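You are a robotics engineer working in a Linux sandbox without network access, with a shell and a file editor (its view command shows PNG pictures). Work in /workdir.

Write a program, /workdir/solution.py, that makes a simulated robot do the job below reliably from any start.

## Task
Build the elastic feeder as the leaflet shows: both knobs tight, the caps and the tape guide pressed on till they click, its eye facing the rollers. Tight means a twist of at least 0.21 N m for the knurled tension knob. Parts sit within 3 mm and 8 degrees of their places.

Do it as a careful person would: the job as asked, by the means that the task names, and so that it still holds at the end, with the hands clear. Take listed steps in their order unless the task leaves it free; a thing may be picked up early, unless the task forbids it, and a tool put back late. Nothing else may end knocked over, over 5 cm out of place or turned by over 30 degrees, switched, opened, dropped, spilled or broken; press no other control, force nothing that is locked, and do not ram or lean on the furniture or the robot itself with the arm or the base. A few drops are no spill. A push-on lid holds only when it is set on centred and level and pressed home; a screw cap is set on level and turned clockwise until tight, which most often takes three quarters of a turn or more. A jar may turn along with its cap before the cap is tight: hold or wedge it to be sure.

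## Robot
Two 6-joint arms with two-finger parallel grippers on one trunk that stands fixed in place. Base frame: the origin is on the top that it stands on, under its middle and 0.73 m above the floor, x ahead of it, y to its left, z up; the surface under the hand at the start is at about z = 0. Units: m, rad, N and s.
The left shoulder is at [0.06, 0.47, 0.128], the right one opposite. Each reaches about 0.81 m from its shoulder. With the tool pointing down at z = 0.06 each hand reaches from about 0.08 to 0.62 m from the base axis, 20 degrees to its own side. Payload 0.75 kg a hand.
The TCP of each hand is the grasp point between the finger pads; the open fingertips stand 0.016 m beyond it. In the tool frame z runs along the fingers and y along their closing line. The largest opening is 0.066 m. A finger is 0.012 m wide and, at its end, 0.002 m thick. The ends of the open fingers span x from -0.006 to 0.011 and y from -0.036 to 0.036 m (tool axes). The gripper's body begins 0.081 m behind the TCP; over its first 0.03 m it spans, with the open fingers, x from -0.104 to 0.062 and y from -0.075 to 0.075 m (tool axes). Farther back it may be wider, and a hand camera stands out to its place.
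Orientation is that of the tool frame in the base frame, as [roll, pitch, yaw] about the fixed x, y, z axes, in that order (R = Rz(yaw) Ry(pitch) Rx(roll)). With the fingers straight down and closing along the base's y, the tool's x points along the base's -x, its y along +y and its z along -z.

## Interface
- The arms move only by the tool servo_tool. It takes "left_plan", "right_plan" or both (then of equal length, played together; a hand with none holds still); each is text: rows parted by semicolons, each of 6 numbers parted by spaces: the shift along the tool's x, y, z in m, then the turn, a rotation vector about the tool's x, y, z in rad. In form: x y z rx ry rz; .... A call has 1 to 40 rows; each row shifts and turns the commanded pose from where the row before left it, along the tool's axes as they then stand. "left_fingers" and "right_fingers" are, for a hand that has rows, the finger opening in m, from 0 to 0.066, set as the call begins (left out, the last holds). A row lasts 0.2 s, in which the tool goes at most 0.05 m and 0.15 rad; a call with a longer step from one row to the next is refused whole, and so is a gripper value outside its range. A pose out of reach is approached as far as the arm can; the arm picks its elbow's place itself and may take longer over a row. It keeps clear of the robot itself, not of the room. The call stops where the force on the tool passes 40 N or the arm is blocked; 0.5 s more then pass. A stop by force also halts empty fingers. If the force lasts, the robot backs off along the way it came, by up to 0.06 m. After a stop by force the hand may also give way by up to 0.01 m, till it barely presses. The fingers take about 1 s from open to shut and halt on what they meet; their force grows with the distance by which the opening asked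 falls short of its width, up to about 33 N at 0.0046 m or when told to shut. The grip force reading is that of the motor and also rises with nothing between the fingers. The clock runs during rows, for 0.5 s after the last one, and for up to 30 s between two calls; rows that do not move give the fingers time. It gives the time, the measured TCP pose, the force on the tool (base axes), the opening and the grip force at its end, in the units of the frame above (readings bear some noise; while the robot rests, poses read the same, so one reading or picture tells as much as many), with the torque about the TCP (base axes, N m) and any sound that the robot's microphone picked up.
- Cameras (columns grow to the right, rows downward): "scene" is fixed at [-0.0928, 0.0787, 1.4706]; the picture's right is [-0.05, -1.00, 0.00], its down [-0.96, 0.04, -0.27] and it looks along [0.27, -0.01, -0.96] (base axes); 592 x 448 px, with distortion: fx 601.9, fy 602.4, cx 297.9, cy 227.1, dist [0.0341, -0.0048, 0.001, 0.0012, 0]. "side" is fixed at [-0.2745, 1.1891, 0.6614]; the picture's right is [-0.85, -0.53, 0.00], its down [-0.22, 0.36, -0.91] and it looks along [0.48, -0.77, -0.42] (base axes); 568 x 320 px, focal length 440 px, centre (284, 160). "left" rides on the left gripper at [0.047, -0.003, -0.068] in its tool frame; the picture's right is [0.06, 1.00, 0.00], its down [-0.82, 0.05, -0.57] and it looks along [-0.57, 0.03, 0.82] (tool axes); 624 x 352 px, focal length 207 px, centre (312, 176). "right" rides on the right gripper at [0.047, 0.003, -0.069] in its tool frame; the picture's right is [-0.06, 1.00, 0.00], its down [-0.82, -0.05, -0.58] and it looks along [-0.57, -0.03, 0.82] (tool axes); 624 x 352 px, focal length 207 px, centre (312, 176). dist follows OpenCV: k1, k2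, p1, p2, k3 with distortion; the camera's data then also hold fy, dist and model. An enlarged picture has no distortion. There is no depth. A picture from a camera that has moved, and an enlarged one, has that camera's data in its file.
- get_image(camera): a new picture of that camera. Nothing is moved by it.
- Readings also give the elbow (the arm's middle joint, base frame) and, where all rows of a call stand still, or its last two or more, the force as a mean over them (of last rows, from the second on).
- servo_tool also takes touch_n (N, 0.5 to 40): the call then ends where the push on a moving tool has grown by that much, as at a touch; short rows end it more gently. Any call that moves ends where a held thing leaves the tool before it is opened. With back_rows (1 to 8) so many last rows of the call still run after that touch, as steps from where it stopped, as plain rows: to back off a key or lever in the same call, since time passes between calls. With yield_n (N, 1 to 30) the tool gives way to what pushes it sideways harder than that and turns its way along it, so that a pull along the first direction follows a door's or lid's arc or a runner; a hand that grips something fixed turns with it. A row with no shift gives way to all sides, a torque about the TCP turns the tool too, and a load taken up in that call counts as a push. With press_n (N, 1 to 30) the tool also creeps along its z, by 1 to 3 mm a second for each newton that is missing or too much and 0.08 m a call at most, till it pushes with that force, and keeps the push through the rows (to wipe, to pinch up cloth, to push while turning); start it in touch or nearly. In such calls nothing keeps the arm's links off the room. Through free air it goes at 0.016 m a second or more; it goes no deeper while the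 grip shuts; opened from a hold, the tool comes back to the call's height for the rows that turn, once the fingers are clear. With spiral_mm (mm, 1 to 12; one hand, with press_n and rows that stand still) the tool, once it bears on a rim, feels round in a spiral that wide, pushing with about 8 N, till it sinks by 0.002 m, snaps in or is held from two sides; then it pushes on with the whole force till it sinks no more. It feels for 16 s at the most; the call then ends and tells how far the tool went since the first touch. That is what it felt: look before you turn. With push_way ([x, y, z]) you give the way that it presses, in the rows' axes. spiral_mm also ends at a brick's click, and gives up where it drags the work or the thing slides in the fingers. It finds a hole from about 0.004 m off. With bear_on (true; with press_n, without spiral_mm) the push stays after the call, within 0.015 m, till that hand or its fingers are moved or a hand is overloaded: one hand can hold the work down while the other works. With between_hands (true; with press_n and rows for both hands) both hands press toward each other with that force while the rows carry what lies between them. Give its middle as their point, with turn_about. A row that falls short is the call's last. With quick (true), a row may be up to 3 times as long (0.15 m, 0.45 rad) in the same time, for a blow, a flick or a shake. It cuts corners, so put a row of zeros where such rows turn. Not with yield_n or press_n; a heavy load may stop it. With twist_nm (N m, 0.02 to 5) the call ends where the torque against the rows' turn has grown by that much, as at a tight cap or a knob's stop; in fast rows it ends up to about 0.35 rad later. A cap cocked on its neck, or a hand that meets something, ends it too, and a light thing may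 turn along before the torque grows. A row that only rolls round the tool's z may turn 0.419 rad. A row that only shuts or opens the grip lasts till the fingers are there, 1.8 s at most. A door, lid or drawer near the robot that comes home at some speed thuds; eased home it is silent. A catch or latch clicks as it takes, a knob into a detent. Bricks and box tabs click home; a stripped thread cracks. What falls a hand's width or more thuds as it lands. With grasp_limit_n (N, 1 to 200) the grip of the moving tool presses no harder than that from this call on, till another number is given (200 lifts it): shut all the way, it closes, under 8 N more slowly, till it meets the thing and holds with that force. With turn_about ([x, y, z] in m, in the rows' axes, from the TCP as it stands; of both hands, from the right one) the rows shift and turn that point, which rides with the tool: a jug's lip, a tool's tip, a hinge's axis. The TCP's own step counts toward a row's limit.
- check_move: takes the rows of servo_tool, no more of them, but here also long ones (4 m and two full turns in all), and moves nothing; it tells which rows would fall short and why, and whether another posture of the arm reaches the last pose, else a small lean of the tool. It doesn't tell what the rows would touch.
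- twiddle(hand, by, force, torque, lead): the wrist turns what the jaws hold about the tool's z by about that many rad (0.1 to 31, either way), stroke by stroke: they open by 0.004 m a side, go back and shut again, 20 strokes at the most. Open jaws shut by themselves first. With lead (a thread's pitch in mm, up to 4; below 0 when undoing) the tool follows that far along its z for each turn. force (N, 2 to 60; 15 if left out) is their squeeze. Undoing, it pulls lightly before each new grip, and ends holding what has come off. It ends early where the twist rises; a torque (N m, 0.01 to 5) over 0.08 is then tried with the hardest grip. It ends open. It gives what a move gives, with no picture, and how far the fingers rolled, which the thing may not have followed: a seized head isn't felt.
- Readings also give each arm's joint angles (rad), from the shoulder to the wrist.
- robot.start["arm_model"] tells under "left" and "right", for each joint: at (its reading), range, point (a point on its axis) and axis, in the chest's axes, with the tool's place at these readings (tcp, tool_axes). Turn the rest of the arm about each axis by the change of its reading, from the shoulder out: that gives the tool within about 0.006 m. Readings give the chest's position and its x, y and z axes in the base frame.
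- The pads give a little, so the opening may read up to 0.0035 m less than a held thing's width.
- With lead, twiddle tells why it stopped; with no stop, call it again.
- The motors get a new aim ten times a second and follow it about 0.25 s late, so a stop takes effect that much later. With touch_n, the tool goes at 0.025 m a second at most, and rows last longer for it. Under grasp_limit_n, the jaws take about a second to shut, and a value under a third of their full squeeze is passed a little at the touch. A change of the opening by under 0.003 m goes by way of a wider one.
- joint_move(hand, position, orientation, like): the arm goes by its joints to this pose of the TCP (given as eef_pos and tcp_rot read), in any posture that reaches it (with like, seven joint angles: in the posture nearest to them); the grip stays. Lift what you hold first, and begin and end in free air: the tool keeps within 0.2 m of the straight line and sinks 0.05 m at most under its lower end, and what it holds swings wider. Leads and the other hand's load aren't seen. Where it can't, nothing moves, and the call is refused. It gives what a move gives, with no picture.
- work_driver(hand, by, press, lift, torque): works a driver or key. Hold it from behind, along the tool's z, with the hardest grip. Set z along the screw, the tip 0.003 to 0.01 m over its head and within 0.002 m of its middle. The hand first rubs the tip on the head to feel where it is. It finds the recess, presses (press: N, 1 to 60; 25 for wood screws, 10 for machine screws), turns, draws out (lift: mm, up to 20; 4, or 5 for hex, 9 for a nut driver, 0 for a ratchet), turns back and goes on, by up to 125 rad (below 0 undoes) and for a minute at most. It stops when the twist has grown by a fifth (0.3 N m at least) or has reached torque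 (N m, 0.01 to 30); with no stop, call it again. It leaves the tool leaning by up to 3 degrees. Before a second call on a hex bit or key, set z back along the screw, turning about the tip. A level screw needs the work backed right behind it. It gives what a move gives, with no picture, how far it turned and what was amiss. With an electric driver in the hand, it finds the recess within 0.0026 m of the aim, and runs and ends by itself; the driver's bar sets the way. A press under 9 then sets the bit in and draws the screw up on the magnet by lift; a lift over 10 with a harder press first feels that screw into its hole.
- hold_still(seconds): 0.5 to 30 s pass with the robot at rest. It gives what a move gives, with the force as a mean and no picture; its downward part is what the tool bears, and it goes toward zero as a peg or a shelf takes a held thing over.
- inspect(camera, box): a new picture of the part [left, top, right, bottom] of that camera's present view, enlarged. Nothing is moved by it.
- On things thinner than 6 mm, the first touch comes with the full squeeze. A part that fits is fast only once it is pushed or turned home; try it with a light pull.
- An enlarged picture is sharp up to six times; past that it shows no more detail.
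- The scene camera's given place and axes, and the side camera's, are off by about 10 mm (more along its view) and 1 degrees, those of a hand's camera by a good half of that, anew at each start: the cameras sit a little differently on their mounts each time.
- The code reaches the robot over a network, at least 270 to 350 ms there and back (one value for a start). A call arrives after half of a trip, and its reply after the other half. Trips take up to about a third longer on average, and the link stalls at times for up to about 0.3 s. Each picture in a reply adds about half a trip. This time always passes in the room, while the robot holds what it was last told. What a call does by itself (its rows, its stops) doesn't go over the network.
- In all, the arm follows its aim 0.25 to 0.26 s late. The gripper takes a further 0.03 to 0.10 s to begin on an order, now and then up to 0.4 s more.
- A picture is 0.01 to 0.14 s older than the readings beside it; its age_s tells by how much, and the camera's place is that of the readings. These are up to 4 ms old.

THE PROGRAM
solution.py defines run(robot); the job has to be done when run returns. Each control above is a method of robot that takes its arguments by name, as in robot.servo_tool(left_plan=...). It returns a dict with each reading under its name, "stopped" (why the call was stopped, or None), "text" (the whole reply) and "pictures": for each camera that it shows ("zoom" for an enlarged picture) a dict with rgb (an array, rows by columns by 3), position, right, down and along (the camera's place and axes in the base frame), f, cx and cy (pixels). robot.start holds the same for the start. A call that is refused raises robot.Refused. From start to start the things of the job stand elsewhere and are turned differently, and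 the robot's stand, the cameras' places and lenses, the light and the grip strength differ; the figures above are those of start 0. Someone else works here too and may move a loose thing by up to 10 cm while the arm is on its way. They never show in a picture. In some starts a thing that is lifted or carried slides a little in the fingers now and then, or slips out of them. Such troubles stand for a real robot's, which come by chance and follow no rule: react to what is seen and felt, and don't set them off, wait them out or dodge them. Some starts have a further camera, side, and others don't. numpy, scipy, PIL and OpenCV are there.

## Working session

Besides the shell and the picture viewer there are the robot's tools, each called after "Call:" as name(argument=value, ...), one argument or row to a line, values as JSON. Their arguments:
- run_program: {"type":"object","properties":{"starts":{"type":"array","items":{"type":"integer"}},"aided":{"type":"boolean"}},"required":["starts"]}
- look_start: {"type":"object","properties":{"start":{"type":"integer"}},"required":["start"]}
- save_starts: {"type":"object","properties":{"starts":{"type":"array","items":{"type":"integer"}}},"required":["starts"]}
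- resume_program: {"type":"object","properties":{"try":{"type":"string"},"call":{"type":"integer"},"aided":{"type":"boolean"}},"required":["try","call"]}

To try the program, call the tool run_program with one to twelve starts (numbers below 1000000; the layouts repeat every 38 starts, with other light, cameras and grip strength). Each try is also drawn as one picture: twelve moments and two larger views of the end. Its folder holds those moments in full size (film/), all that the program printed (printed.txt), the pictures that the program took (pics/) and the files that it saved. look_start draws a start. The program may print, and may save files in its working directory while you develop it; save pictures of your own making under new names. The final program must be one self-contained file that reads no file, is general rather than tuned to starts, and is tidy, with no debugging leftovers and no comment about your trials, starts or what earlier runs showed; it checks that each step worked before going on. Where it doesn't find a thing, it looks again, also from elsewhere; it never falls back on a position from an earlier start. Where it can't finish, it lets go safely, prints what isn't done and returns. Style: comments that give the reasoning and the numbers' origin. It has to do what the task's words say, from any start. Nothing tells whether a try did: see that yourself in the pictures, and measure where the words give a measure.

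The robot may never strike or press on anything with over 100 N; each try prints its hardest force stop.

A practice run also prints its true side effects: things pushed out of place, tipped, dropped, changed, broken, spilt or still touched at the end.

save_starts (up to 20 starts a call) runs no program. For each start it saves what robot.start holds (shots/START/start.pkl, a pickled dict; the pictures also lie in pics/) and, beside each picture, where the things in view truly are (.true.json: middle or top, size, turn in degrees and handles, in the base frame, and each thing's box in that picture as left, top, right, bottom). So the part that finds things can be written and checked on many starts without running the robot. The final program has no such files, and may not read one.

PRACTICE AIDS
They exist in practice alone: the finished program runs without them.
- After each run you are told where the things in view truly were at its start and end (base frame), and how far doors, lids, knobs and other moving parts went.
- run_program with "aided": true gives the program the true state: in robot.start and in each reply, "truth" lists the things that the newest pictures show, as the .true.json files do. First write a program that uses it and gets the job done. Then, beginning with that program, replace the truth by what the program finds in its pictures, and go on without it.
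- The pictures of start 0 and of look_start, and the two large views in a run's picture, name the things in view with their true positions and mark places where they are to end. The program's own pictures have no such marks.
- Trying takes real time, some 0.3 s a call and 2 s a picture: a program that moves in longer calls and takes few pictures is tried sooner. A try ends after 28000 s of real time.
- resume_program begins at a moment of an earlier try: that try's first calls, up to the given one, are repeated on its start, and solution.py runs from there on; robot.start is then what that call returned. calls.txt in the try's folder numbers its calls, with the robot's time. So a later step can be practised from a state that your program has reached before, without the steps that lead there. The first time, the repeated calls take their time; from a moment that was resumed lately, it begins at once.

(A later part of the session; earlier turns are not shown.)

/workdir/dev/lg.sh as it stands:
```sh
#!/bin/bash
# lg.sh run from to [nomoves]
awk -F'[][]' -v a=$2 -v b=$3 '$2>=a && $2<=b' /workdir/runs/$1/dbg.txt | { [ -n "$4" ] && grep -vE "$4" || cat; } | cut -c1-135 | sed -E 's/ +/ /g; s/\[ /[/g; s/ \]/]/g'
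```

View /tmp/a.png

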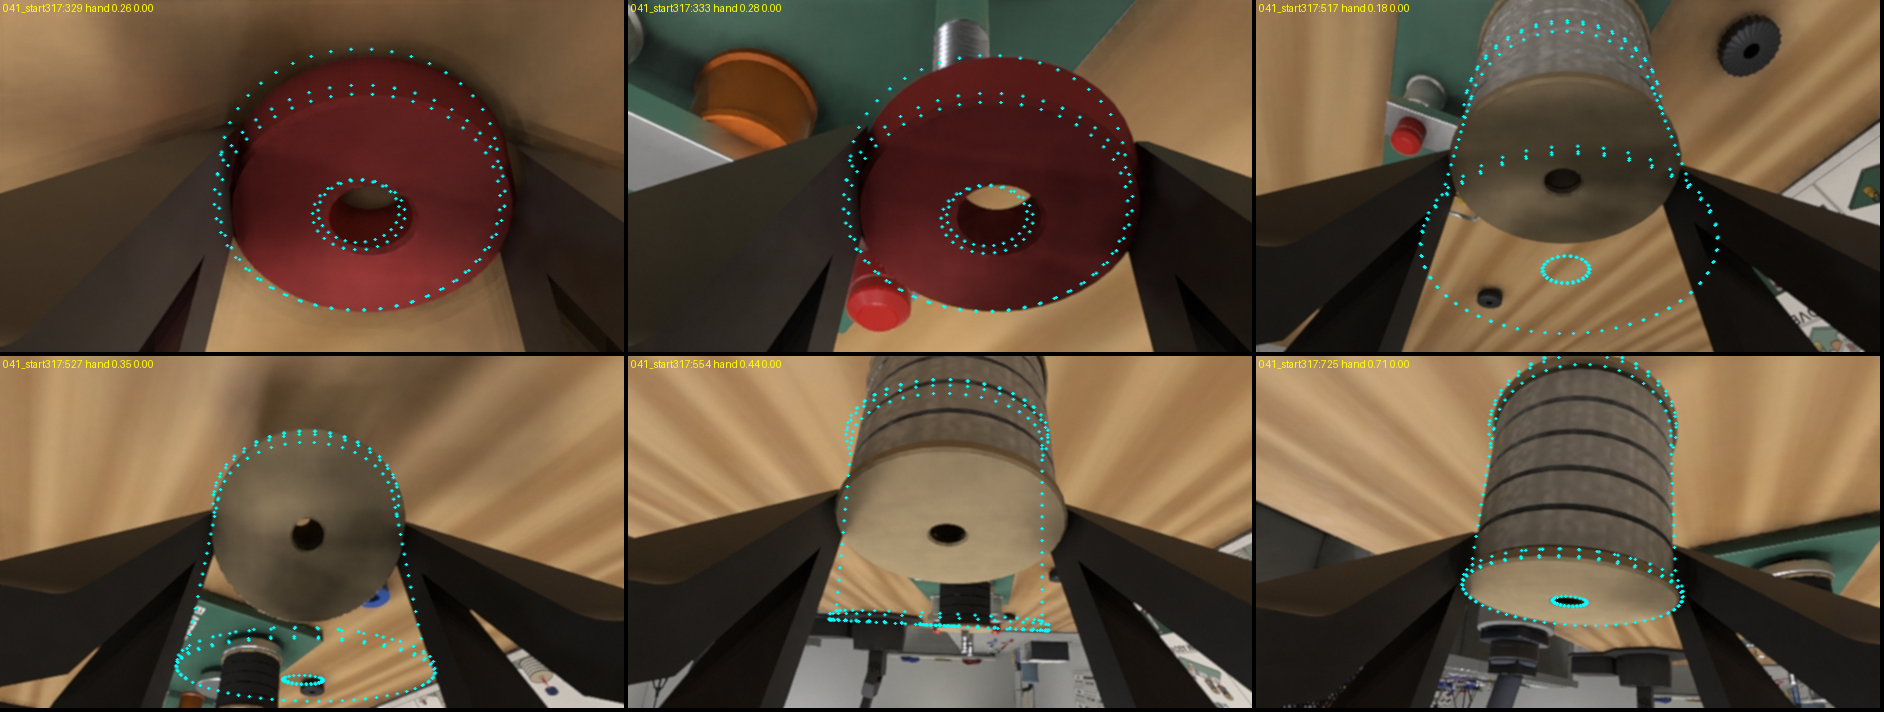

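```bash
cd /workdir; for r in 032 033 037 038 041; do echo $r entered $(cat runs/${r}_*/dbg.txt | grep -c "entered") blocked $(cat runs/${r}_*/dbg.txt | grep -c "BLOCKED") done $(cat runs/${r}_*/dbg.txt | grep -c "DONE") ledge-retries $(cat runs/${r}_*/dbg.txt | grep -c "ledge [a-z]* [1-9]"); done; cd dev; ./lg.sh 041_start328 345 388 | cut -c1-150
```

```text
032 entered 173 blocked 3 done 170 ledge-retries 27
033 entered 170 blocked 1 done 170 ledge-retries 32
037 entered 207 blocked 1 done 204 ledge-retries 35
038 entered 199 blocked 1 done 199 ledge-retries 35
041 entered 177 blocked 8 done 170 ledge-retries 38
[345] . l 0 [318. 112. 127.] err [0.6 -0.5 -0.4] F [-1. -0. 1.] w 30.2 t [1. 1. -2. 2.] 
[346] load pad [1.6 0.1 16.9] moved [-0. -0. 0.2] [0. 0. -0.] 0.76
[347] base left surprise 2.0 [229. 67.7 -145.4] [-0.1 0. 0. 0. 0.1 0.]
[347] offset [-0.9 0.24] miss 0.93 over entry 4.2 [0. 0. -0.2]
[348] . l 0 [314. 109. 138.] err [1.3 -0.2 -2.4] F [1. 0. -2.] w 30.2 t [0. 0. -2. 0.] 
[349] . l 0 [317. 112. 127.] err [-0.3 -0.9 -0.1] F [0. -1. 1.] w 30.2 t [0. 0. -2. 0.] 
[350] load pad [1.6 0.1 16.9] moved [0. -0. -0.] [0. -0. 0.] 0.74
[351] base left surprise 2.1 [229. 67.8 -145.4] [-0.2 0.1 -0. 0.1 0.1 -0.]
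[351] offset [1.03 -0.53] miss 1.16 over entry 5.2 [0.1 -0.2 0.2]
[352] . l 0 [315. 109. 138.] err [2.1 0.5 -1.8] F [0. 1. -2.] w 30.2 t [0. 1. -2. 3.] 
[353] . l 0 [319. 113. 127.] err [1.5 0.4 -0.2] F [1. -0. 0.] w 30.2 t [0. 1. -2. 3.] 
[354] load pad [1.6 0.1 17.] moved [-0. 0. -0.] [0.1 0. 0.] 0.75
[355] base left surprise 2.0 [229. 67.8 -145.4] [-0.2 0.3 -0. 0.1 0.1 -0.]
[355] offset [-1.36 -0.48] miss 1.44 over entry 4.8 [0.1 0. -0.2]
[356] . l 0 [314. 108. 138.] err [1.1 -0.7 -2.2] F [1. -0. -2.] w 30.2 t [0. -0. -2. 0.] 
[357] . l 0 [318. 112. 128.] err [-0.1 -0.6 0.3] F [-0. -0. 1.] w 30.2 t [0. -0. -2. 0.] 
[358] load pad [1.6 0.1 17.] moved [0. 0. -0.1] [0. -0. 0.] 0.75
[359] base left surprise 3.1 [229.1 67.8 -145.4] [-0.3 0.3 -0. 0.1 0.1 0.]
[359] offset [0.59 -0.56] miss 0.82 over entry 4.8 [0.1 0.1 -0.2]
[360] . l 0 [318. 113. 125.] err [-0. -0. 9.2] F [-3. 4. 21.] w 30.2 t [0. -0. -2. 0.] 
[360] entered pad 3.2 BLOCKED
[361] load pad [1.5 0.1 17.1] moved [-0. 0. -0.1] [-0. 0. -0.] 0.75
[362] base left surprise 2.3 [229. 67.8 -145.4] [-0.2 0.1 -0. 0. 0.1 -0.]
[362] offset [0.29 -0.26] miss 0.39 over entry 3.1 [0.5 0.1 0.1]
[363] . l 2 [319. 112. 133.] err [0.8 -0.9 -0.2] F [0. 0. -3.] w 30.0 t [0. -0. -2. 0.] 
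[364] load pad [1.5 0.1 17.1] moved [0. 0.1 -0.] [0.1 0. 0.] 0.73
[365] base left surprise 1.7 [229. 67.9 -145.4] [-0.1 0.1 -0. 0. 0.1 -0.]
[365] offset [0.05 0.99] miss 0.99 over entry 12.2 [0.4 0.2 0.3]
[366] . l 0 [313. 109. 138.] err [0.3 -0.9 -2.1] F [1. -1. -2.] w 30.0 t [0. -0. -2. 0.] 
[367] . l 0 [317. 112. 128.] err [-0.5 -1. 0.7] F [0. -1. 1.] w 30.0 t [0. -0. -2. 0.] 
[368] load pad [1.5 0.1 17.] moved [-0. -0.1 0.] [0.1 -0. 0.] 0.75
[369] base left surprise 1.1 [229.1 67.9 -145.4] [-0.4 0.3 -0. 0. 0.1 0.]
[369] offset [1.58 -1.03] miss 1.88 over entry 4.9 [-0.1 -0.1 -0.2]
[370] . l 0 [313. 109. 137.] err [0.4 -0.3 -3.5] F [-0. 0. -2.] w 30.0 t [0. 1. -2. -2.] 
[371] . l 0 [318. 112. 127.] err [-0. -0.4 -0.1] F [0. 1. 1.] w 30.0 t [0. 1. -2. -2.] 
[372] load pad [1.5 0.1 17.1] moved [-0. 0. -0.1] [0. 0. -0.] 0.74
[373] base left surprise 1.4 [229.1 67.8 -145.3] [-0.3 0.2 -0.2 0. 0.1 0.]
[373] offset [0.37 -0.75] miss 0.84 over entry 4.7 [-0.3 -0. 0.3]
[374] . l 0 [318. 113. 125.] err [0.6 -0. 9.1] F [-4. 3. 20.] w 30.0 t [0. 1. -2. -2.] 
[374] entered pad 3.0 BLOCKED
[375] load pad [1.5 0.1 17.] moved [0. 0. 0.1] [-0. -0.1 0.] 0.74
[376] base left surprise 2.1 [229.2 67.8 -145.3] [-0.2 0.3 -0. 0.1 0.1 0.]
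[376] offset [0.11 -0.31] miss 0.33 over entry 3.0 [0.6 -0.1 0.3]
[377] . l 2 [319. 113. 133.] err [1.5 0.2 -0.2] F [1. 0. -2.] w 30.0 t [0. 1. -2. -2.] 
[378] load pad [1.5 0.1 17.] moved [0. 0. -0.] [-0.1 -0. -0.] 0.75
[379] base left surprise 2.3 [229.1 67.8 -145.4] [0. -0. -0. 0. 0.1 -0.1]
[379] offset [-0.91 -0.25] miss 0.94 over entry 13.0 [0.1 -0.1 0.3]
[380] . l 0 [314. 108. 138.] err [1.3 -0.2 -2.4] F [1. -1. -1.] w 30.0 t [0. 1. -2. -2.] 
[381] . l 0 [319. 112. 127.] err [1. -0. -0.4] F [0. -0. 1.] w 30.0 t [0. 1. -2. -2.] 
[382] load pad [1.5 0.1 17.1] moved [-0. 0. -0.] [0.2 0.1 0.] 0.74
[383] base left surprise 1.8 [229.1 67.8 -145.4] [-0.2 0.2 -0.2 0. 0.1 -0.]
[383] offset [-0.2 0.22] miss 0.30 over entry 4.6 [0.1 0.2 -0.1]
[384] . l 0 [319. 112. 125.] err [1.1 0.1 9.3] F [-2. 2. 20.] w 30.0 t [0. 1. -2. -2.] 
[384] entered pad 3.3 BLOCKED
[385] load pad [1.5 0.1 17.] moved [0. -0. 0.1] [-0.2 -0. -0.] 0.73
[386] base left surprise 1.5 [229.2 67.8 -145.4] [-0.4 0.2 -0. 0. 0.1 0.]
[386] offset [-0.44 0.64] miss 0.78 over entry 3.0 [0.8 0.2 -0.1]
[387] . l 2 [318. 113. 131.] err [0.3 0.8 -2.3] F [0. -0. -3.] w 30.0 t [0. 1. -2. -2.] 
[387] SETBACK the pad won't go onto the pin
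[388] . l 3 [319. 111. 169.] err [1.1 -1. -1.1] F [-1. -1. -2.] w 30.0 t [0. 1. -2. -2.] 
```

```bash
cd /workdir && ls && wc -l src/*.py && cat src/h_work.py
```

```text
dbg.txt
dev
pics
runs
shots
solution.py
src
src_v1
src_v10
src_v11
src_v12
src_v13
src_v14
src_v2
src_v3
src_v4
src_v5
src_v6
src_v7
src_v8
src_v8b
src_v9
start0
t_lay.py
t_lay2.py
   244 src/a_geom.py
    66 src/b_base.py
   392 src/c_arm.py
   300 src/d_shapes.py
   105 src/e_find.py
   283 src/f_table.py
   264 src/g_plan.py
   737 src/h_work.py
  2391 total


# ---------------------------------------------------------------- doing the job

class Setback(Exception):
    """Something went wrong that a fresh attempt can mend."""


class Unfinished(Exception):
    """The job can't go on."""


# At this height the fingertips, and whatever they hold, are above the finished feeder.
CLEAR = 0.17
# The knobs' thread: its pitch, and more turning (rad) than its 39 rad of length can take.
PITCH, LONGEST_TURN = 1.25 * MM, 60


def is_tight(twists):
    """Whether these readings of a knob's twist, each good to 0.03 N m, show more than the 0.21 N m asked.

    Up to 0.06 N m of a reading is the wrist's friction. The aim is 0.35 N m, but weak fingers begin to slip there.
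    """
    firm = sorted(twist for twist in twists if twist > 0.21)
    return len(firm) >= 3 and np.mean(firm[-3:]) > (0.35 if len(firm) < 10 else 0.3)


def resting(arm, aside=False):
    """Where an idle hand waits: out of the other's way, or (aside) out of the scene camera's view as well."""
    sign = np.sign(SHOULDER[arm.side][1])
    return pointing_down((0.12, 0.76 * sign, 0.3), 1.36 * sign) if aside else pointing_down((0.33, 0.5 * sign, 0.3), 0)


class Job:
    # Views of the base (back, height, yaw, tilt) that differ enough to tell the joints' offsets apart.
    VIEWS = [(0.1, 0.24, 0, 0), (0.1, 0.2, 1.3, 0), (0.1, 0.2, -1.3, 0), (0.02, 0.17, 0, 0.45), (0.2, 0.2, 0, 0.3)]
    # Spots (angle outward and distance from a shoulder) whose views together cover all that the arm can reach.
    SPOTS = [(0.3, 0.34), (0.2, 0.56), (-0.3, 0.56), (-0.5, 0.3), (-0.75, 0.56), (-1.2, 0.45)]

    def __init__(self, robot):
        self.calibration = Calibration()
        self.arms = [Arm(robot, side, self.calibration) for side in SHOULDER]
        self.overview, self.table = Overview(robot), Table(self.calibration)
        self.base_lost = False
        self.hint = None  # where a part that has gone missing was last known to be
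        self.done = []

    # ------------------------------------------------------------ moving

    def check(self, arm):
        if arm.load and arm.width < 1.5 * MM:
            raise Setback("the %s slipped out" % arm.load.kind)
        if arm.hitch or np.linalg.norm((arm.pose - arm.aimed_pose)[:3, 3]) > 0.02:
            arm.lost = True
            raise Setback("the %s arm was held up: %s" % (arm.side, arm.hitch or "it didn't arrive"))

    def lift(self, arm):
        """Takes a hand straight up out of whatever it is among."""
        if arm.aimed_pose[2, 3] < CLEAR - 5 * MM:
            arm.rise(CLEAR - arm.aimed_pose[2, 3])
        if arm.lost:
            arm.jump(arm.aimed_pose)

    def travel(self, arm, goal, fingers=None):
        """Takes a hand over everything on the table to goal, after the other has made room."""
        other = self.arms[arm is self.arms[0]]
        if abs(other.pose[1, 3]) < 0.45 or other.pose[2, 3] < 0.25:
            self.move(other, resting(other))
        self.move(arm, goal, fingers)

    def move(self, arm, goal, fingers=None):
        if arm.lost:
            self.lift(arm)
        points = hand_points(arm.width, fingers or arm.width)
        if arm.load:
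            points = np.vstack([points, apply(inverse(arm.grip), hull(arm.load.shape))])
        roomy, tight = (self.table.relief(margin, [arm.load]) for margin in (15 * MM, 2 * MM))
        arm.land(goal, route(arm, goal, points, roomy, tight), fingers)
        self.check(arm)

    def clear_view(self):
        for arm in self.arms:
            if np.linalg.norm((arm.pose - resting(arm, aside=True))[:3, 3]) > 0.08:
                self.travel(arm, resting(arm, aside=True))
        return self.overview.look()

    def view_of(self, arm, point, back, height, yaw=0.0, tilt=0.0):
        """A tool pose whose camera looks at point from the shoulder's side, drawn in until it is free and in reach."""
        way, relief, points = heading(point - SHOULDER[arm.side]), self.table.relief(15 * MM), hand_points(0.066)
        for back in back + np.arange(0, 0.4, 0.02):
            pose = pointing_down((*(point - about_z(way)[:, 0] * back)[:2], height), way + yaw, tilt)
            if arm.reaches(pose) and relief.headroom(apply(pose, points)) > 0.015:
                return pose
        return None

    def sweep(self, near=None):
        """Pictures from the hands, with the area that each shows well; first those closest to near."""
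        spots = [(arm, SHOULDER[arm.side] + about_z(angle * np.sign(SHOULDER[arm.side][1]))[:, 0] * reach)
                 for arm in self.arms for angle, reach in self.SPOTS]
        if near is not None:
            spots.sort(key=lambda spot: np.linalg.norm((spot[1] - near)[:2]))
        for arm, spot in spots:
            yield self.look_down(arm, spot), around(spot, 0.2)

    def look_down(self, arm, spot):
        pose = self.view_of(arm, spot, 0.1, 0.22)
        self.travel(arm, resting(arm) if pose is None else pose, fingers=0.066)
        return arm.look()

    def nearest_arm(self, position):
        return min(self.arms, key=lambda arm: np.linalg.norm(position - SHOULDER[arm.side]))

    # ------------------------------------------------------------ getting to know the table

    def base_in(self, picture):
        """The base's pose in this picture's camera, the right way round, or None."""
        place = find_base(picture)
        spread = np.diag([0.02, 0.02, 0.03, 0.02, 0.02, 0.05]) ** 2
        fit = place is not None and fit_base(picture, inverse(picture.pose) @ on_table(*place), spread, 30)
        verdict = lettering(picture, fit[0]) if fit else 0
        #D dbg('base_in', place, verdict)
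        if abs(verdict) < 0.08:
            return None
        return fit[0] if verdict > 0 else fit[0] @ frame(turn=about_z(np.pi))

    def locate_base(self):
        """Finds the base anew: in the scene picture, else with the hands."""
        for picture, _ in chain([(self.clear_view(), AREA)], self.sweep(np.array([0.25, 0, 0]))):
            pose = self.base_in(picture)
            if pose is not None:
                pose = picture.pose @ pose
                return self.calibration.place_base([*pose[:2, 3], heading(pose[:, 0])], 0.02)
        raise Unfinished("the feeder base isn't to be found")

    def calibrate(self, arm):
        """Looks at the base from several sides until the arm's errors are known; returns the pictures."""
        for _ in range(3):
            pictures = []
            for view in self.VIEWS:
                pose = self.view_of(arm, self.calibration.base[:3, 3], *view)
                if pose is not None:
                    self.travel(arm, pose, fingers=0.066)
                    picture = arm.look()
                    if self.calibration.see_base(arm.side, arm.q, picture, 60 if len(pictures) < 3 else 14) is not None:
                        pictures.append((picture, arm.q))
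            if len(pictures) >= len(self.VIEWS) - 1:
                self.calibration.see_fingers(arm.side, [picture for picture, _ in pictures])
                for picture, q in pictures:
                    picture.pose = self.calibration.camera(arm.side, q)
                return [picture for picture, _ in pictures]
            self.locate_base()
        raise Unfinished("the %s hand can't make out the base" % arm.side)

    def prepare(self):
        for arm in self.arms:
            arm.jump(resting(arm))
        self.locate_base()
        pictures = [picture for arm in self.arms for picture in self.calibrate(arm)]
        whole = self.clear_view()
        pose = self.base_in(whole)
        if pose is not None:
            correction = self.calibration.base @ inverse(pose) @ inverse(whole.pose)
            # A camera is a few centimetres and degrees off at most; more would mean that the base has moved.
            shift = np.linalg.norm((whole.pose @ pose - self.calibration.base)[:3, 3])
            if shift < 0.06 and np.linalg.norm(turn_of(correction)) < 6 * DEG:
                self.overview.correction, whole.pose = correction, correction @ whole.pose
        self.table.leaflet = find_leaflet(pictures + [whole])
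        #D dbg('leaflet', None if self.table.leaflet is None else self.table.leaflet[:2, 3])
        for picture in self.overview.tiles(whole, places_in(AREA, 0.02)):
            self.table.absorb(picture)
        # Every part is also something to keep clear of, so all are sought before any is touched.
        for picture in pictures:
            if self.table.missing():
                self.table.absorb(picture, around(self.calibration.base[:3, 3], 0.25))
        if self.table.missing():
            for picture, area in self.sweep():
                self.table.absorb(picture, area)
                if not self.table.missing():
                    break
        #D dbg('missing', self.table.missing())
        for part in self.table.loose:
            part.doubtful = False
        return True

    def search(self, found, near):
        """Looks again until found(): from above the place near, then everywhere, each time less strictly."""
        def looks():
            if near is not None:
                # A part may have been moved by 0.1 m, and one that is dropped can bounce about as far.
                picture = self.look_down(self.nearest_arm(near), near)
                yield from ((picture, around(near, 0.18), 0), (picture, around(near, 0.12), 0.45))
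            for lenience in (0, 0.2, 0.45):
                whole = self.clear_view()
                for area in ([] if near is None else [around(near, 0.12)]) + [AREA]:
                    for picture in self.overview.tiles(whole, places_in(area, 0.02)):
                        yield picture, AREA, lenience
                yield from ((*look, lenience) for look in self.sweep(near))

        for look in looks():
            self.table.absorb(*look)
            if found():
                return

    # ------------------------------------------------------------ close looks

    def see_loose(self, arm, part, slack):
        """A loose part's pose from an enlarged picture; a part that isn't there is struck off."""
        lean, position, least = part.lean, part.position, CRISP[part.kind]
        picture = arm.zoom_on(part.shape, part.pose @ attitude(part.shape, lean), slack + 4 * MM)
        score, pose, place = *fit_resting(picture, part.shape, part.pose, lean, slack), part.pose
        # Far from the base the calibration can be off in height by nearly a centimetre. A much better fit shows that.
        for other in [shifted(part.pose, UP * level * MM) for level in (-8, -4, 4, 8)] if score < least + 0.22 else []:
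            fit = fit_resting(picture, part.shape, other, lean, slack)
            if fit[0] > max(score, 0.6):
                score, pose, place = *fit, other
        if part.doubtful or score < least:
            # Taken for upright, a fallen part seems to be up to 2 cm from where it is.
            picture, part.doubtful = arm.zoom_on(part.shape, part.pose, 0.03), False
            fits = [(*fit_resting(picture, part.shape, place @ frame(turn=about_z(yaw)), other, 0.02), other)
                    for other in part.shape.leans for yaw in (ROUND[::2] if other == ON_SIDE else [0])]
            #D dbg('leans', part.kind, [round(max(f[0] for f in fits if f[2] == o), 2) for o in part.shape.leans], np.round([f[0] for f in fits if f[2] == ON_SIDE], 2)); KEEP.setdefault('exam', []).append((picture.n, part.kind, part.pose))
            # It is the lesser harm to turn an upright part over in vain.
            score, pose, part.lean = max(fits, key=lambda fit: fit[0] + 0.05 * (fit[2] == ON_HEAD))
        #D before = part.pose; note_fit('table', part, picture, pose @ attitude(part.shape, part.lean), score, 0)
        # Of so many ways to lie, one fits anything a little.
        if score < least + 0.12 * bool(part.lean):
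            self.table.refute(part)
            #D dbg('measure', part.kind, 'FAILED', round(score, 2))
            raise Setback("the %s isn't where it was seen" % part.kind)
        part.seen(picture, pose)
        #D dbg('measure', part.kind, ((part.pose - before)[:2, 3] / MM).round(1), 'yaw', round(heading(part.pose[:, 0]) / DEG), 'z', round((picture.pose @ pose)[2, 3] / MM, 1), round(score, 2))
        if part.lean != lean:
            raise Setback("the %s isn't the way up that was thought" % part.kind)
        # What has been moved needs a fresh look from above, at what is now round it too.
        if np.linalg.norm(part.position - position) > slack + 5 * MM:
            raise Setback("the %s has moved" % part.kind)
        # The height as this camera sees it is the one that fits this hand.
        return frame((picture.pose @ pose)[:3, 3], part.pose[:3, :3])

    def see_load(self, arm):
        """Measures how the held part sits in the fingers, where it may have slid or tipped; False if it can't."""
        part, grip, best = arm.load, arm.grip, CRISP[arm.load.kind]
        # Shutting shifts a part between the fingers. After that it can only slide along the pads or turn between them.
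        if part.crispness:
            near = [0.4 * MM, 0.4 * MM, 1 * MM, 0.008, 0.015, 0.01 * (part.kind == "bridge")]
        else:
            near = [1 * MM, 2 * MM, 0.6 * MM, 0.01, 0.015, 0.03 * (part.kind == "bridge")]
        far = [0.01, near[1], 0.01, near[3], 0.5, near[5]]
        usual = max(best + 0.12, 0.85 * part.crispness)
        for reach, sideways, lean, spread in ((2 * MM, 2 * MM, 3 * DEG, near), (9 * MM, 1 * MM, 33 * DEG, far)):
            picture = arm.zoom_on(part.shape, arm.pose @ inverse(grip), reach + 3 * MM)
            tool = inverse(picture.pose) @ arm.pose
            steps = steps_of(span(reach, MM), span(sideways, MM), span(reach, MM), 0, span(lean, 3 * DEG), 0)
            pose, score = fit_shape(picture, part.shape, tool @ inverse(grip), steps, spread, grip @ frame((0, 0, 8 * MM)))
            #D note_fit('hand', part, picture, pose, score, 0); d = six_of(grip @ inverse(tool) @ pose); dbg('load', part.kind, ((inverse(tool) @ pose)[:3, 3] / MM).round(1), 'moved', (d[:3] / MM).round(1), (d[3:] / DEG).round(1), round(score, 2))
            if score > best:
                pose = turn_to_eye(picture, pose, 20 * DEG) if part.kind == "guide" else pose
                # Each look builds on the last, so the frame is made square again, or rounding errors would multiply.
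                arm.grip = small(six_of(inverse(pose) @ tool))
                part.crispness, best = score, score + 0.03
            if score > usual:
                break
        return best > CRISP[part.kind]
< truncated lines 300-494 >
...reeps on by 0.2 mm the way that the waist last turned.
            aside = -push * arm.give - about_z(arm.aim[0])[:, 1] * 0.2 * MM
            base = self.line_up(arm, step, aside)
            if base is None:
                continue
            # On the tip it would stay 6 mm short; the arm is soft enough for that to do no harm.
            arm.jump(arm.lower(shifted(base @ step.at(step.entry - 6 * MM) @ arm.grip, aside)))
            self.check(arm)
            blocked = self.felt_height(arm, base) > step.entry - 2 * MM
            #D dbg('entered', step.kind, '%.1f' % ((self.felt_height(arm, base) - step.entry) / MM), 'BLOCKED' if blocked else '')
            # A click in the pause for a picture would go unheard.
            if step.clicks and not blocked:
                return base
            base, miss, height = self.offset(arm, step)
            # A knob sinks only half as far as the others, so it has to be better in line to count as on.
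            margin = (1.6 if step.kind == "knob" else 3) * MM
            if miss < margin and height < step.entry - margin:
                return base
            arm.rise(0.018)
            self.check(arm)
        raise Setback("the %s won't go onto the pin" % step.kind)

    def pass_ledge(self, arm, step, base):
        """Takes the held part from a spindle's thread onto its shank; False if it stays caught on the ledge between."""
        def at(height, aside=0.0):
            return shifted(base @ step.at(LEDGE + height) @ arm.grip, aside)

        way = []
        for first in np.arange(7) * 1.2:
            arm.follow(arm.path_through([*way, arm.lower(at(-5 * MM))], 4 * MM), rest=1)
            #D dbg('ledge', step.kind, round(first / 1.2), '%.1f' % ((self.felt_height(arm, base) - LEDGE) / MM))
            if arm.hitch or self.felt_height(arm, base) < LEDGE - 2.5 * MM:
                return not arm.hitch
            # It only passes within 0.5 mm of the middle. So it is lifted off, and swept across the middle in a star
            # while it sinks slowly; each point is held for two rows, since the arm follows a row late.
            star = [at(height, about_z(first + 2.75 * k)[:, 0] * 2 * MM) for k, height in enumerate(np.linspace(1, -2.5, 7) * MM)]
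            way = [at(2 * MM), *np.repeat(star, 2, axis=0)]
        return False

    def slide_down(self, arm, step, base):
        """Takes the held part down its pin; False if it sticks on the way."""
        if step.rest < LEDGE - 5 * MM < self.felt_height(arm, base) and not self.pass_ledge(arm, step, base):
            return False
        height = (inverse(base) @ arm.aimed_pose @ inverse(arm.grip))[2, 3]
        # The arm pushes with 1 to 3 N for each mm that it aims too low, so short stages keep a jam harmless.
        for stage in np.linspace(height, min(height, step.rest), int(abs(height - step.rest) / 0.016) + 2)[1:]:
            arm.go(arm.lower(base @ step.at(stage) @ arm.grip), step=4 * MM, rest=1)
            if self.felt_height(arm, base) > stage + 9 * MM or arm.hitch:
                return False
        return True

    def press(self, arm, step, base):
        """Slides the held part down, pushes it home and lets go; returns the height at which it was felt to stop."""
        if self.slide_down(arm, step, base):
            # It takes about 9 N to click; at 23 N the fingers slide.
            for force in [12, 20] if step.clicks else [3]:
                if "snap" not in arm.sounds[-1:] and not arm.hitch:
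                    arm.push(force)
        height = self.felt_height(arm, base)
        #D dbg('pressed', step.kind, 'height %.1f' % ((height - step.rest) / MM), arm.sounds)
        self.release(arm, NARROW_GAP)
        return height

    def confirm(self, arm, part, felt):
        """Sees that a part just let go is home, and takes the hand off it."""
        step = part.step
        seen = self.see_on_pin(arm, part, self.see_base(arm), max(felt, step.rest) + 8 * MM)
        arm.rise(max(step.entry - step.rest, part.shape.top) + 0.01)
        # With the pin through it a part can't have gone elsewhere, even if the picture shows it poorly.
        # But a knob can, and the bridge may be on the wrong pins.
        if seen is None and step.kind in ("knob", "bridge") or (felt if seen is None else seen[2, 3]) > step.rest + 2.5 * MM:
            raise Setback("%s isn't down" % step)
        # What stays silent and down under two more full pushes has clicked unheard between two calls.
        part.presses_due = {"snap": 0, "pop": 2}[arm.sounds[-1]] if arm.sounds else part.presses_due - 1
        if step.clicks and part.presses_due > 0:
            raise Setback("%s hasn't clicked" % step)
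        if seen is not None and step.kind == "guide" and abs(heading(seen[:, 0])) > 6 * DEG:
            raise Setback("the guide's eye doesn't face the rollers")

    def visit(self, arm, part, grip, gap):
        """Brings the open hand over a part's pin; returns the base's pose and the part's frame on it."""
        step = part.step
        self.travel(arm, self.calibration.base @ step.at(step.entry + rise_over(part) + 0.012) @ grip, opening_for(part, gap))
        for _ in range(2):
            base = self.see_base(arm)
            seen = self.see_on_pin(arm, part, base, step.entry + 2 * MM)
            if seen is not None:
                return base, seen
            arm.land(shifted(arm.aimed_pose, UP * 0.02))
            self.check(arm)
        self.table.assign(part, None)
        raise Setback("the %s isn't on its pin" % part.kind)

    def retake(self, part):
        """Takes a fresh hold of a part that is on its pin but not known to be home; returns the arm and the base's pose."""
        site = Surroundings(self.table, part).pin_site(part.step)
        carry = Carry(self.arms, site, site)
        if not np.isfinite(carry.cost):
            raise Unfinished("no hand can get at %s" % part.step)
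        base, seen = self.visit(carry.arm, part, carry.grip, NARROW_GAP)
        pose = self.grasp(carry.arm, part, carry.grip, base @ seen, lambda: self.see_base(carry.arm) @ seen)
        return carry.arm, pose @ inverse(seen)

    # ------------------------------------------------------------ the knobs

    def stroke(self, arm, knob, tool, yaw, last, twists):
        """Turns the held knob from yaw toward last, or until it is tight; returns the yaw reached.

        tool(yaw) is the hand's pose. Twists that are felt are added to the list.
        """
        single_steps, most = 2, len(twists) + 12
        while yaw > last + 0.09 and not is_tight(twists) and len(twists) < most:
            # The twist grows by 0.7 N m per rad and fades at rest, so once it is felt it is read after every 0.08 rad.
            path = [arm.readings_at(tool(turn)) for turn in np.arange(yaw, last, -0.08)[1:36]]
            if single_steps:
                arm.follow(path[:1])
            else:
                arm.follow(path, twist_nm=0.14)
            yaw += wrap(yaw_of(arm.aimed_pose) - yaw_of(tool(yaw)))
            #D dbg('stroke', 'yaw %.2f' % yaw, 'twist %.3f' % arm.twist)
            if not arm.holds(knob):
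                raise Setback("the fingers slid off the knob")
            if arm.twist > 0.13:
                twists.append(arm.twist)
            single_steps = 3 if arm.hitch or arm.twist > 0.13 else max(single_steps - 1, 0)
        return yaw

    def tighten(self, knob):
        """Screws a knob down, stroke by stroke, until it is tight."""
        step, opening = knob.step, opening_for(knob, WIDE_GAP)
        plan = plan_strokes(self.table, self.arms, knob, self.calibration.base @ step.at(step.rest))
        if plan is None:
            raise Unfinished("no hand can turn %s" % step)
        arm, tilt, yaws = plan
        base, seen = self.visit(arm, knob, grip_on(knob, yaws[0], tilt), WIDE_GAP)
        height, turned, twists = min(seen[2, 3], step.rest), 0.0, []

        def tool(yaw, rise=0.0):
            # The knob is upright, however the base seems to lean.
            return frame(apply(base, step.at(height + rise)[:3, 3]), self.calibration.base[:3, :3]) @ grip_on(knob, yaw, tilt)

        while True:
            if turned > LONGEST_TURN or len(twists) > 60:
                raise Unfinished("%s doesn't get tight" % step)
            # The knob belongs on the axis that the wrist rolls round.
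            for _ in range(4):
                base = self.see_base(arm)
                if not arm.settle(tool(yaws[0]), 0.9 * MM):
                    break
                self.check(arm)
            self.shut_on(arm, knob)
            try:
                # Aiming a little low lets the hand follow the thread.
                yaw = self.stroke(arm, knob, lambda turn: tool(turn, -1.5 * MM), yaws[0], yaws[-1], twists)
            finally:
                arm.set_fingers(opening)
            turned += yaws[0] - yaw
            height = max(height - PITCH * (yaws[0] - yaw) / (2 * np.pi), step.seat[2, 3])
            #D dbg('turned %.2f' % turned, is_tight(twists), np.round(twists, 2))
            if is_tight(twists):
                break
            if arm.lost:
                self.travel(arm, tool(yaws[0], rise_over(knob) + 0.012))
            else:
                arm.land(tool(yaws[0]), [tool(turn, 4 * MM) for turn in yaws[yaws > yaw][::-3]])
                self.check(arm)
        seen = self.see_on_pin(arm, knob, self.see_base(arm), step.entry)
        arm.rise(rise_over(knob) + 0.02)
        if seen is not None and seen[2, 3] > step.seat[2, 3] + 3.5 * MM:
            raise Unfinished("%s is stiff before it is down" % step)

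    # ------------------------------------------------------------ one step, with fresh attempts

    def fetch(self, step):
        """Picks up a part for this step; returns the arm, or None if the part was only moved or righted for the next attempt."""
        def candidates():
            return [part for part in self.table.loose if part.kind == step.kind and part.winding == step.winding]

        # A spool that was only seen from above, where its flange hides the winding, is looked at first.
        hints = [part.position for part in self.table.loose if step.winding and part.kind == step.kind and not part.winding]
        # A dropped part is sought at once, even if its twin would do, since it may lie in the way.
        if not candidates() or step.kind in self.table.missing():
            self.search(lambda: candidates() and step.kind not in self.table.missing(), (hints + [self.hint])[0])
        if not candidates():
            raise Unfinished("the %s isn't to be found" % step.kind)
        cost, carry, direct = min((plan_step(self.table, self.arms, part, step) for part in candidates()),
                                  key=lambda plan: plan[0] - 10 * plan[1].part.score)
        part, self.hint = carry.part, carry.part.position
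        if not np.isfinite(cost):
            self.table.absorb(self.look_down(self.nearest_arm(part.position), part.position), around(part.position, 0.15))
            # A faint sighting where no hand can get is most likely none.
            if part in self.table.loose and part.score < SURE[part.kind]:
                self.table.refute(part)
            raise Setback("no hand can take the %s" % part.kind)
        #D dbg('==', step, carry.arm.side, 'cost %.1f' % cost, 'direct' if direct else 'via %s' % carry.target.pose[:2, 3], part.position[:2].round(3), 'tilt %.2f' % np.arccos(-carry.grip[2, 2]), 'lean %.1f' % part.lean)
        pose = self.approach(carry, step.winding)
        if part.shape is BRIDGE_ON_EDGE:
            return self.lay_flat(carry, pose)
        self.pick(carry, pose)
        return carry.arm if direct else self.put_down(carry.arm, carry.target, carry.last_grip)

    def attempt(self, step):
        """One go at a step, from however far it has got; True once the step is done."""
        part = next((part for part in self.table.fitted if part.step is step), None)
        if part is None:
            arm = self.fetch(step)
            if arm is None:
                return False
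            part, base = arm.load, self.thread(arm, step)
            self.confirm(arm, part, self.press(arm, step, base))
        elif step.kind != "knob":
            arm, base = self.retake(part)
            self.confirm(arm, part, self.press(arm, step, base))
        if step.kind == "knob":
            self.tighten(part)
        return True

    def recover(self):
        """Frees both hands. What is still held is put down; what was dropped is sought by the next attempt."""
        for arm in self.arms:
            self.lift(arm)
            if arm.load:
                arm.set_fingers(0)
                if arm.width < 1.5 * MM:
                    part, arm.load, self.hint = arm.load, None, arm.pose[:3, 3] * [1, 1, 0]
                    # Only what slips out right over its pin can have fallen onto it.
                    if part.step and np.linalg.norm((apply(self.calibration.base, part.step.seat[:3, 3]) - self.hint)[:2]) > 0.03:
                        self.table.assign(part, None)
        for arm in self.arms:
            if arm.load:
                self.put_aside(arm)
        if self.base_lost:
            self.locate_base()
            self.calibrate(self.nearest_arm(self.calibration.base[:3, 3]))
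            self.base_lost = False

    def insist(self, action, troubled=False):
        """Repeats an action, with the hands freed after each setback, until it reports success."""
        reason, self.hint, self.table.mishaps = "a part is put down and taken up again without end", None, []
        for _ in range(20):
            try:
                if troubled:
                    self.recover()
                troubled = False
                if action():
                    return
            except Setback as setback:
                #D dbg('SETBACK', setback)
                troubled, reason = True, setback
                self.table.mishaps += [arm.pose for arm in self.arms if arm.pose[2, 3] < 0.2]
        raise Unfinished(reason)

    def build(self):
        self.insist(self.prepare)
        for step in STEPS:
            self.insist(lambda: self.attempt(step))
            self.done.append(step)
            #D note_step(self, step)

    def stand_clear(self):
        """Puts down whatever is held and takes both hands away."""
        self.base_lost = False
        self.insist(self.clear_view, troubled=True)


def run(robot):
    job = Job(robot)
    #D KEEP['job'] = job
    try:
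        job.build()
        print("The feeder is built.")
    except Exception as reason:
        # Whatever has stopped the job, the hands still have to be freed.
        undone = [str(step) for step in STEPS if step not in job.done]
        #D undone = undone[:1]; dbg('UNFINISHED', reason)
        print("Stopped because %s. Not done: %s." % (reason, "; ".join(undone)))
    try:
        job.stand_clear()
    except Exception as reason:
        print("The hands aren't clear: %s." % reason)
```

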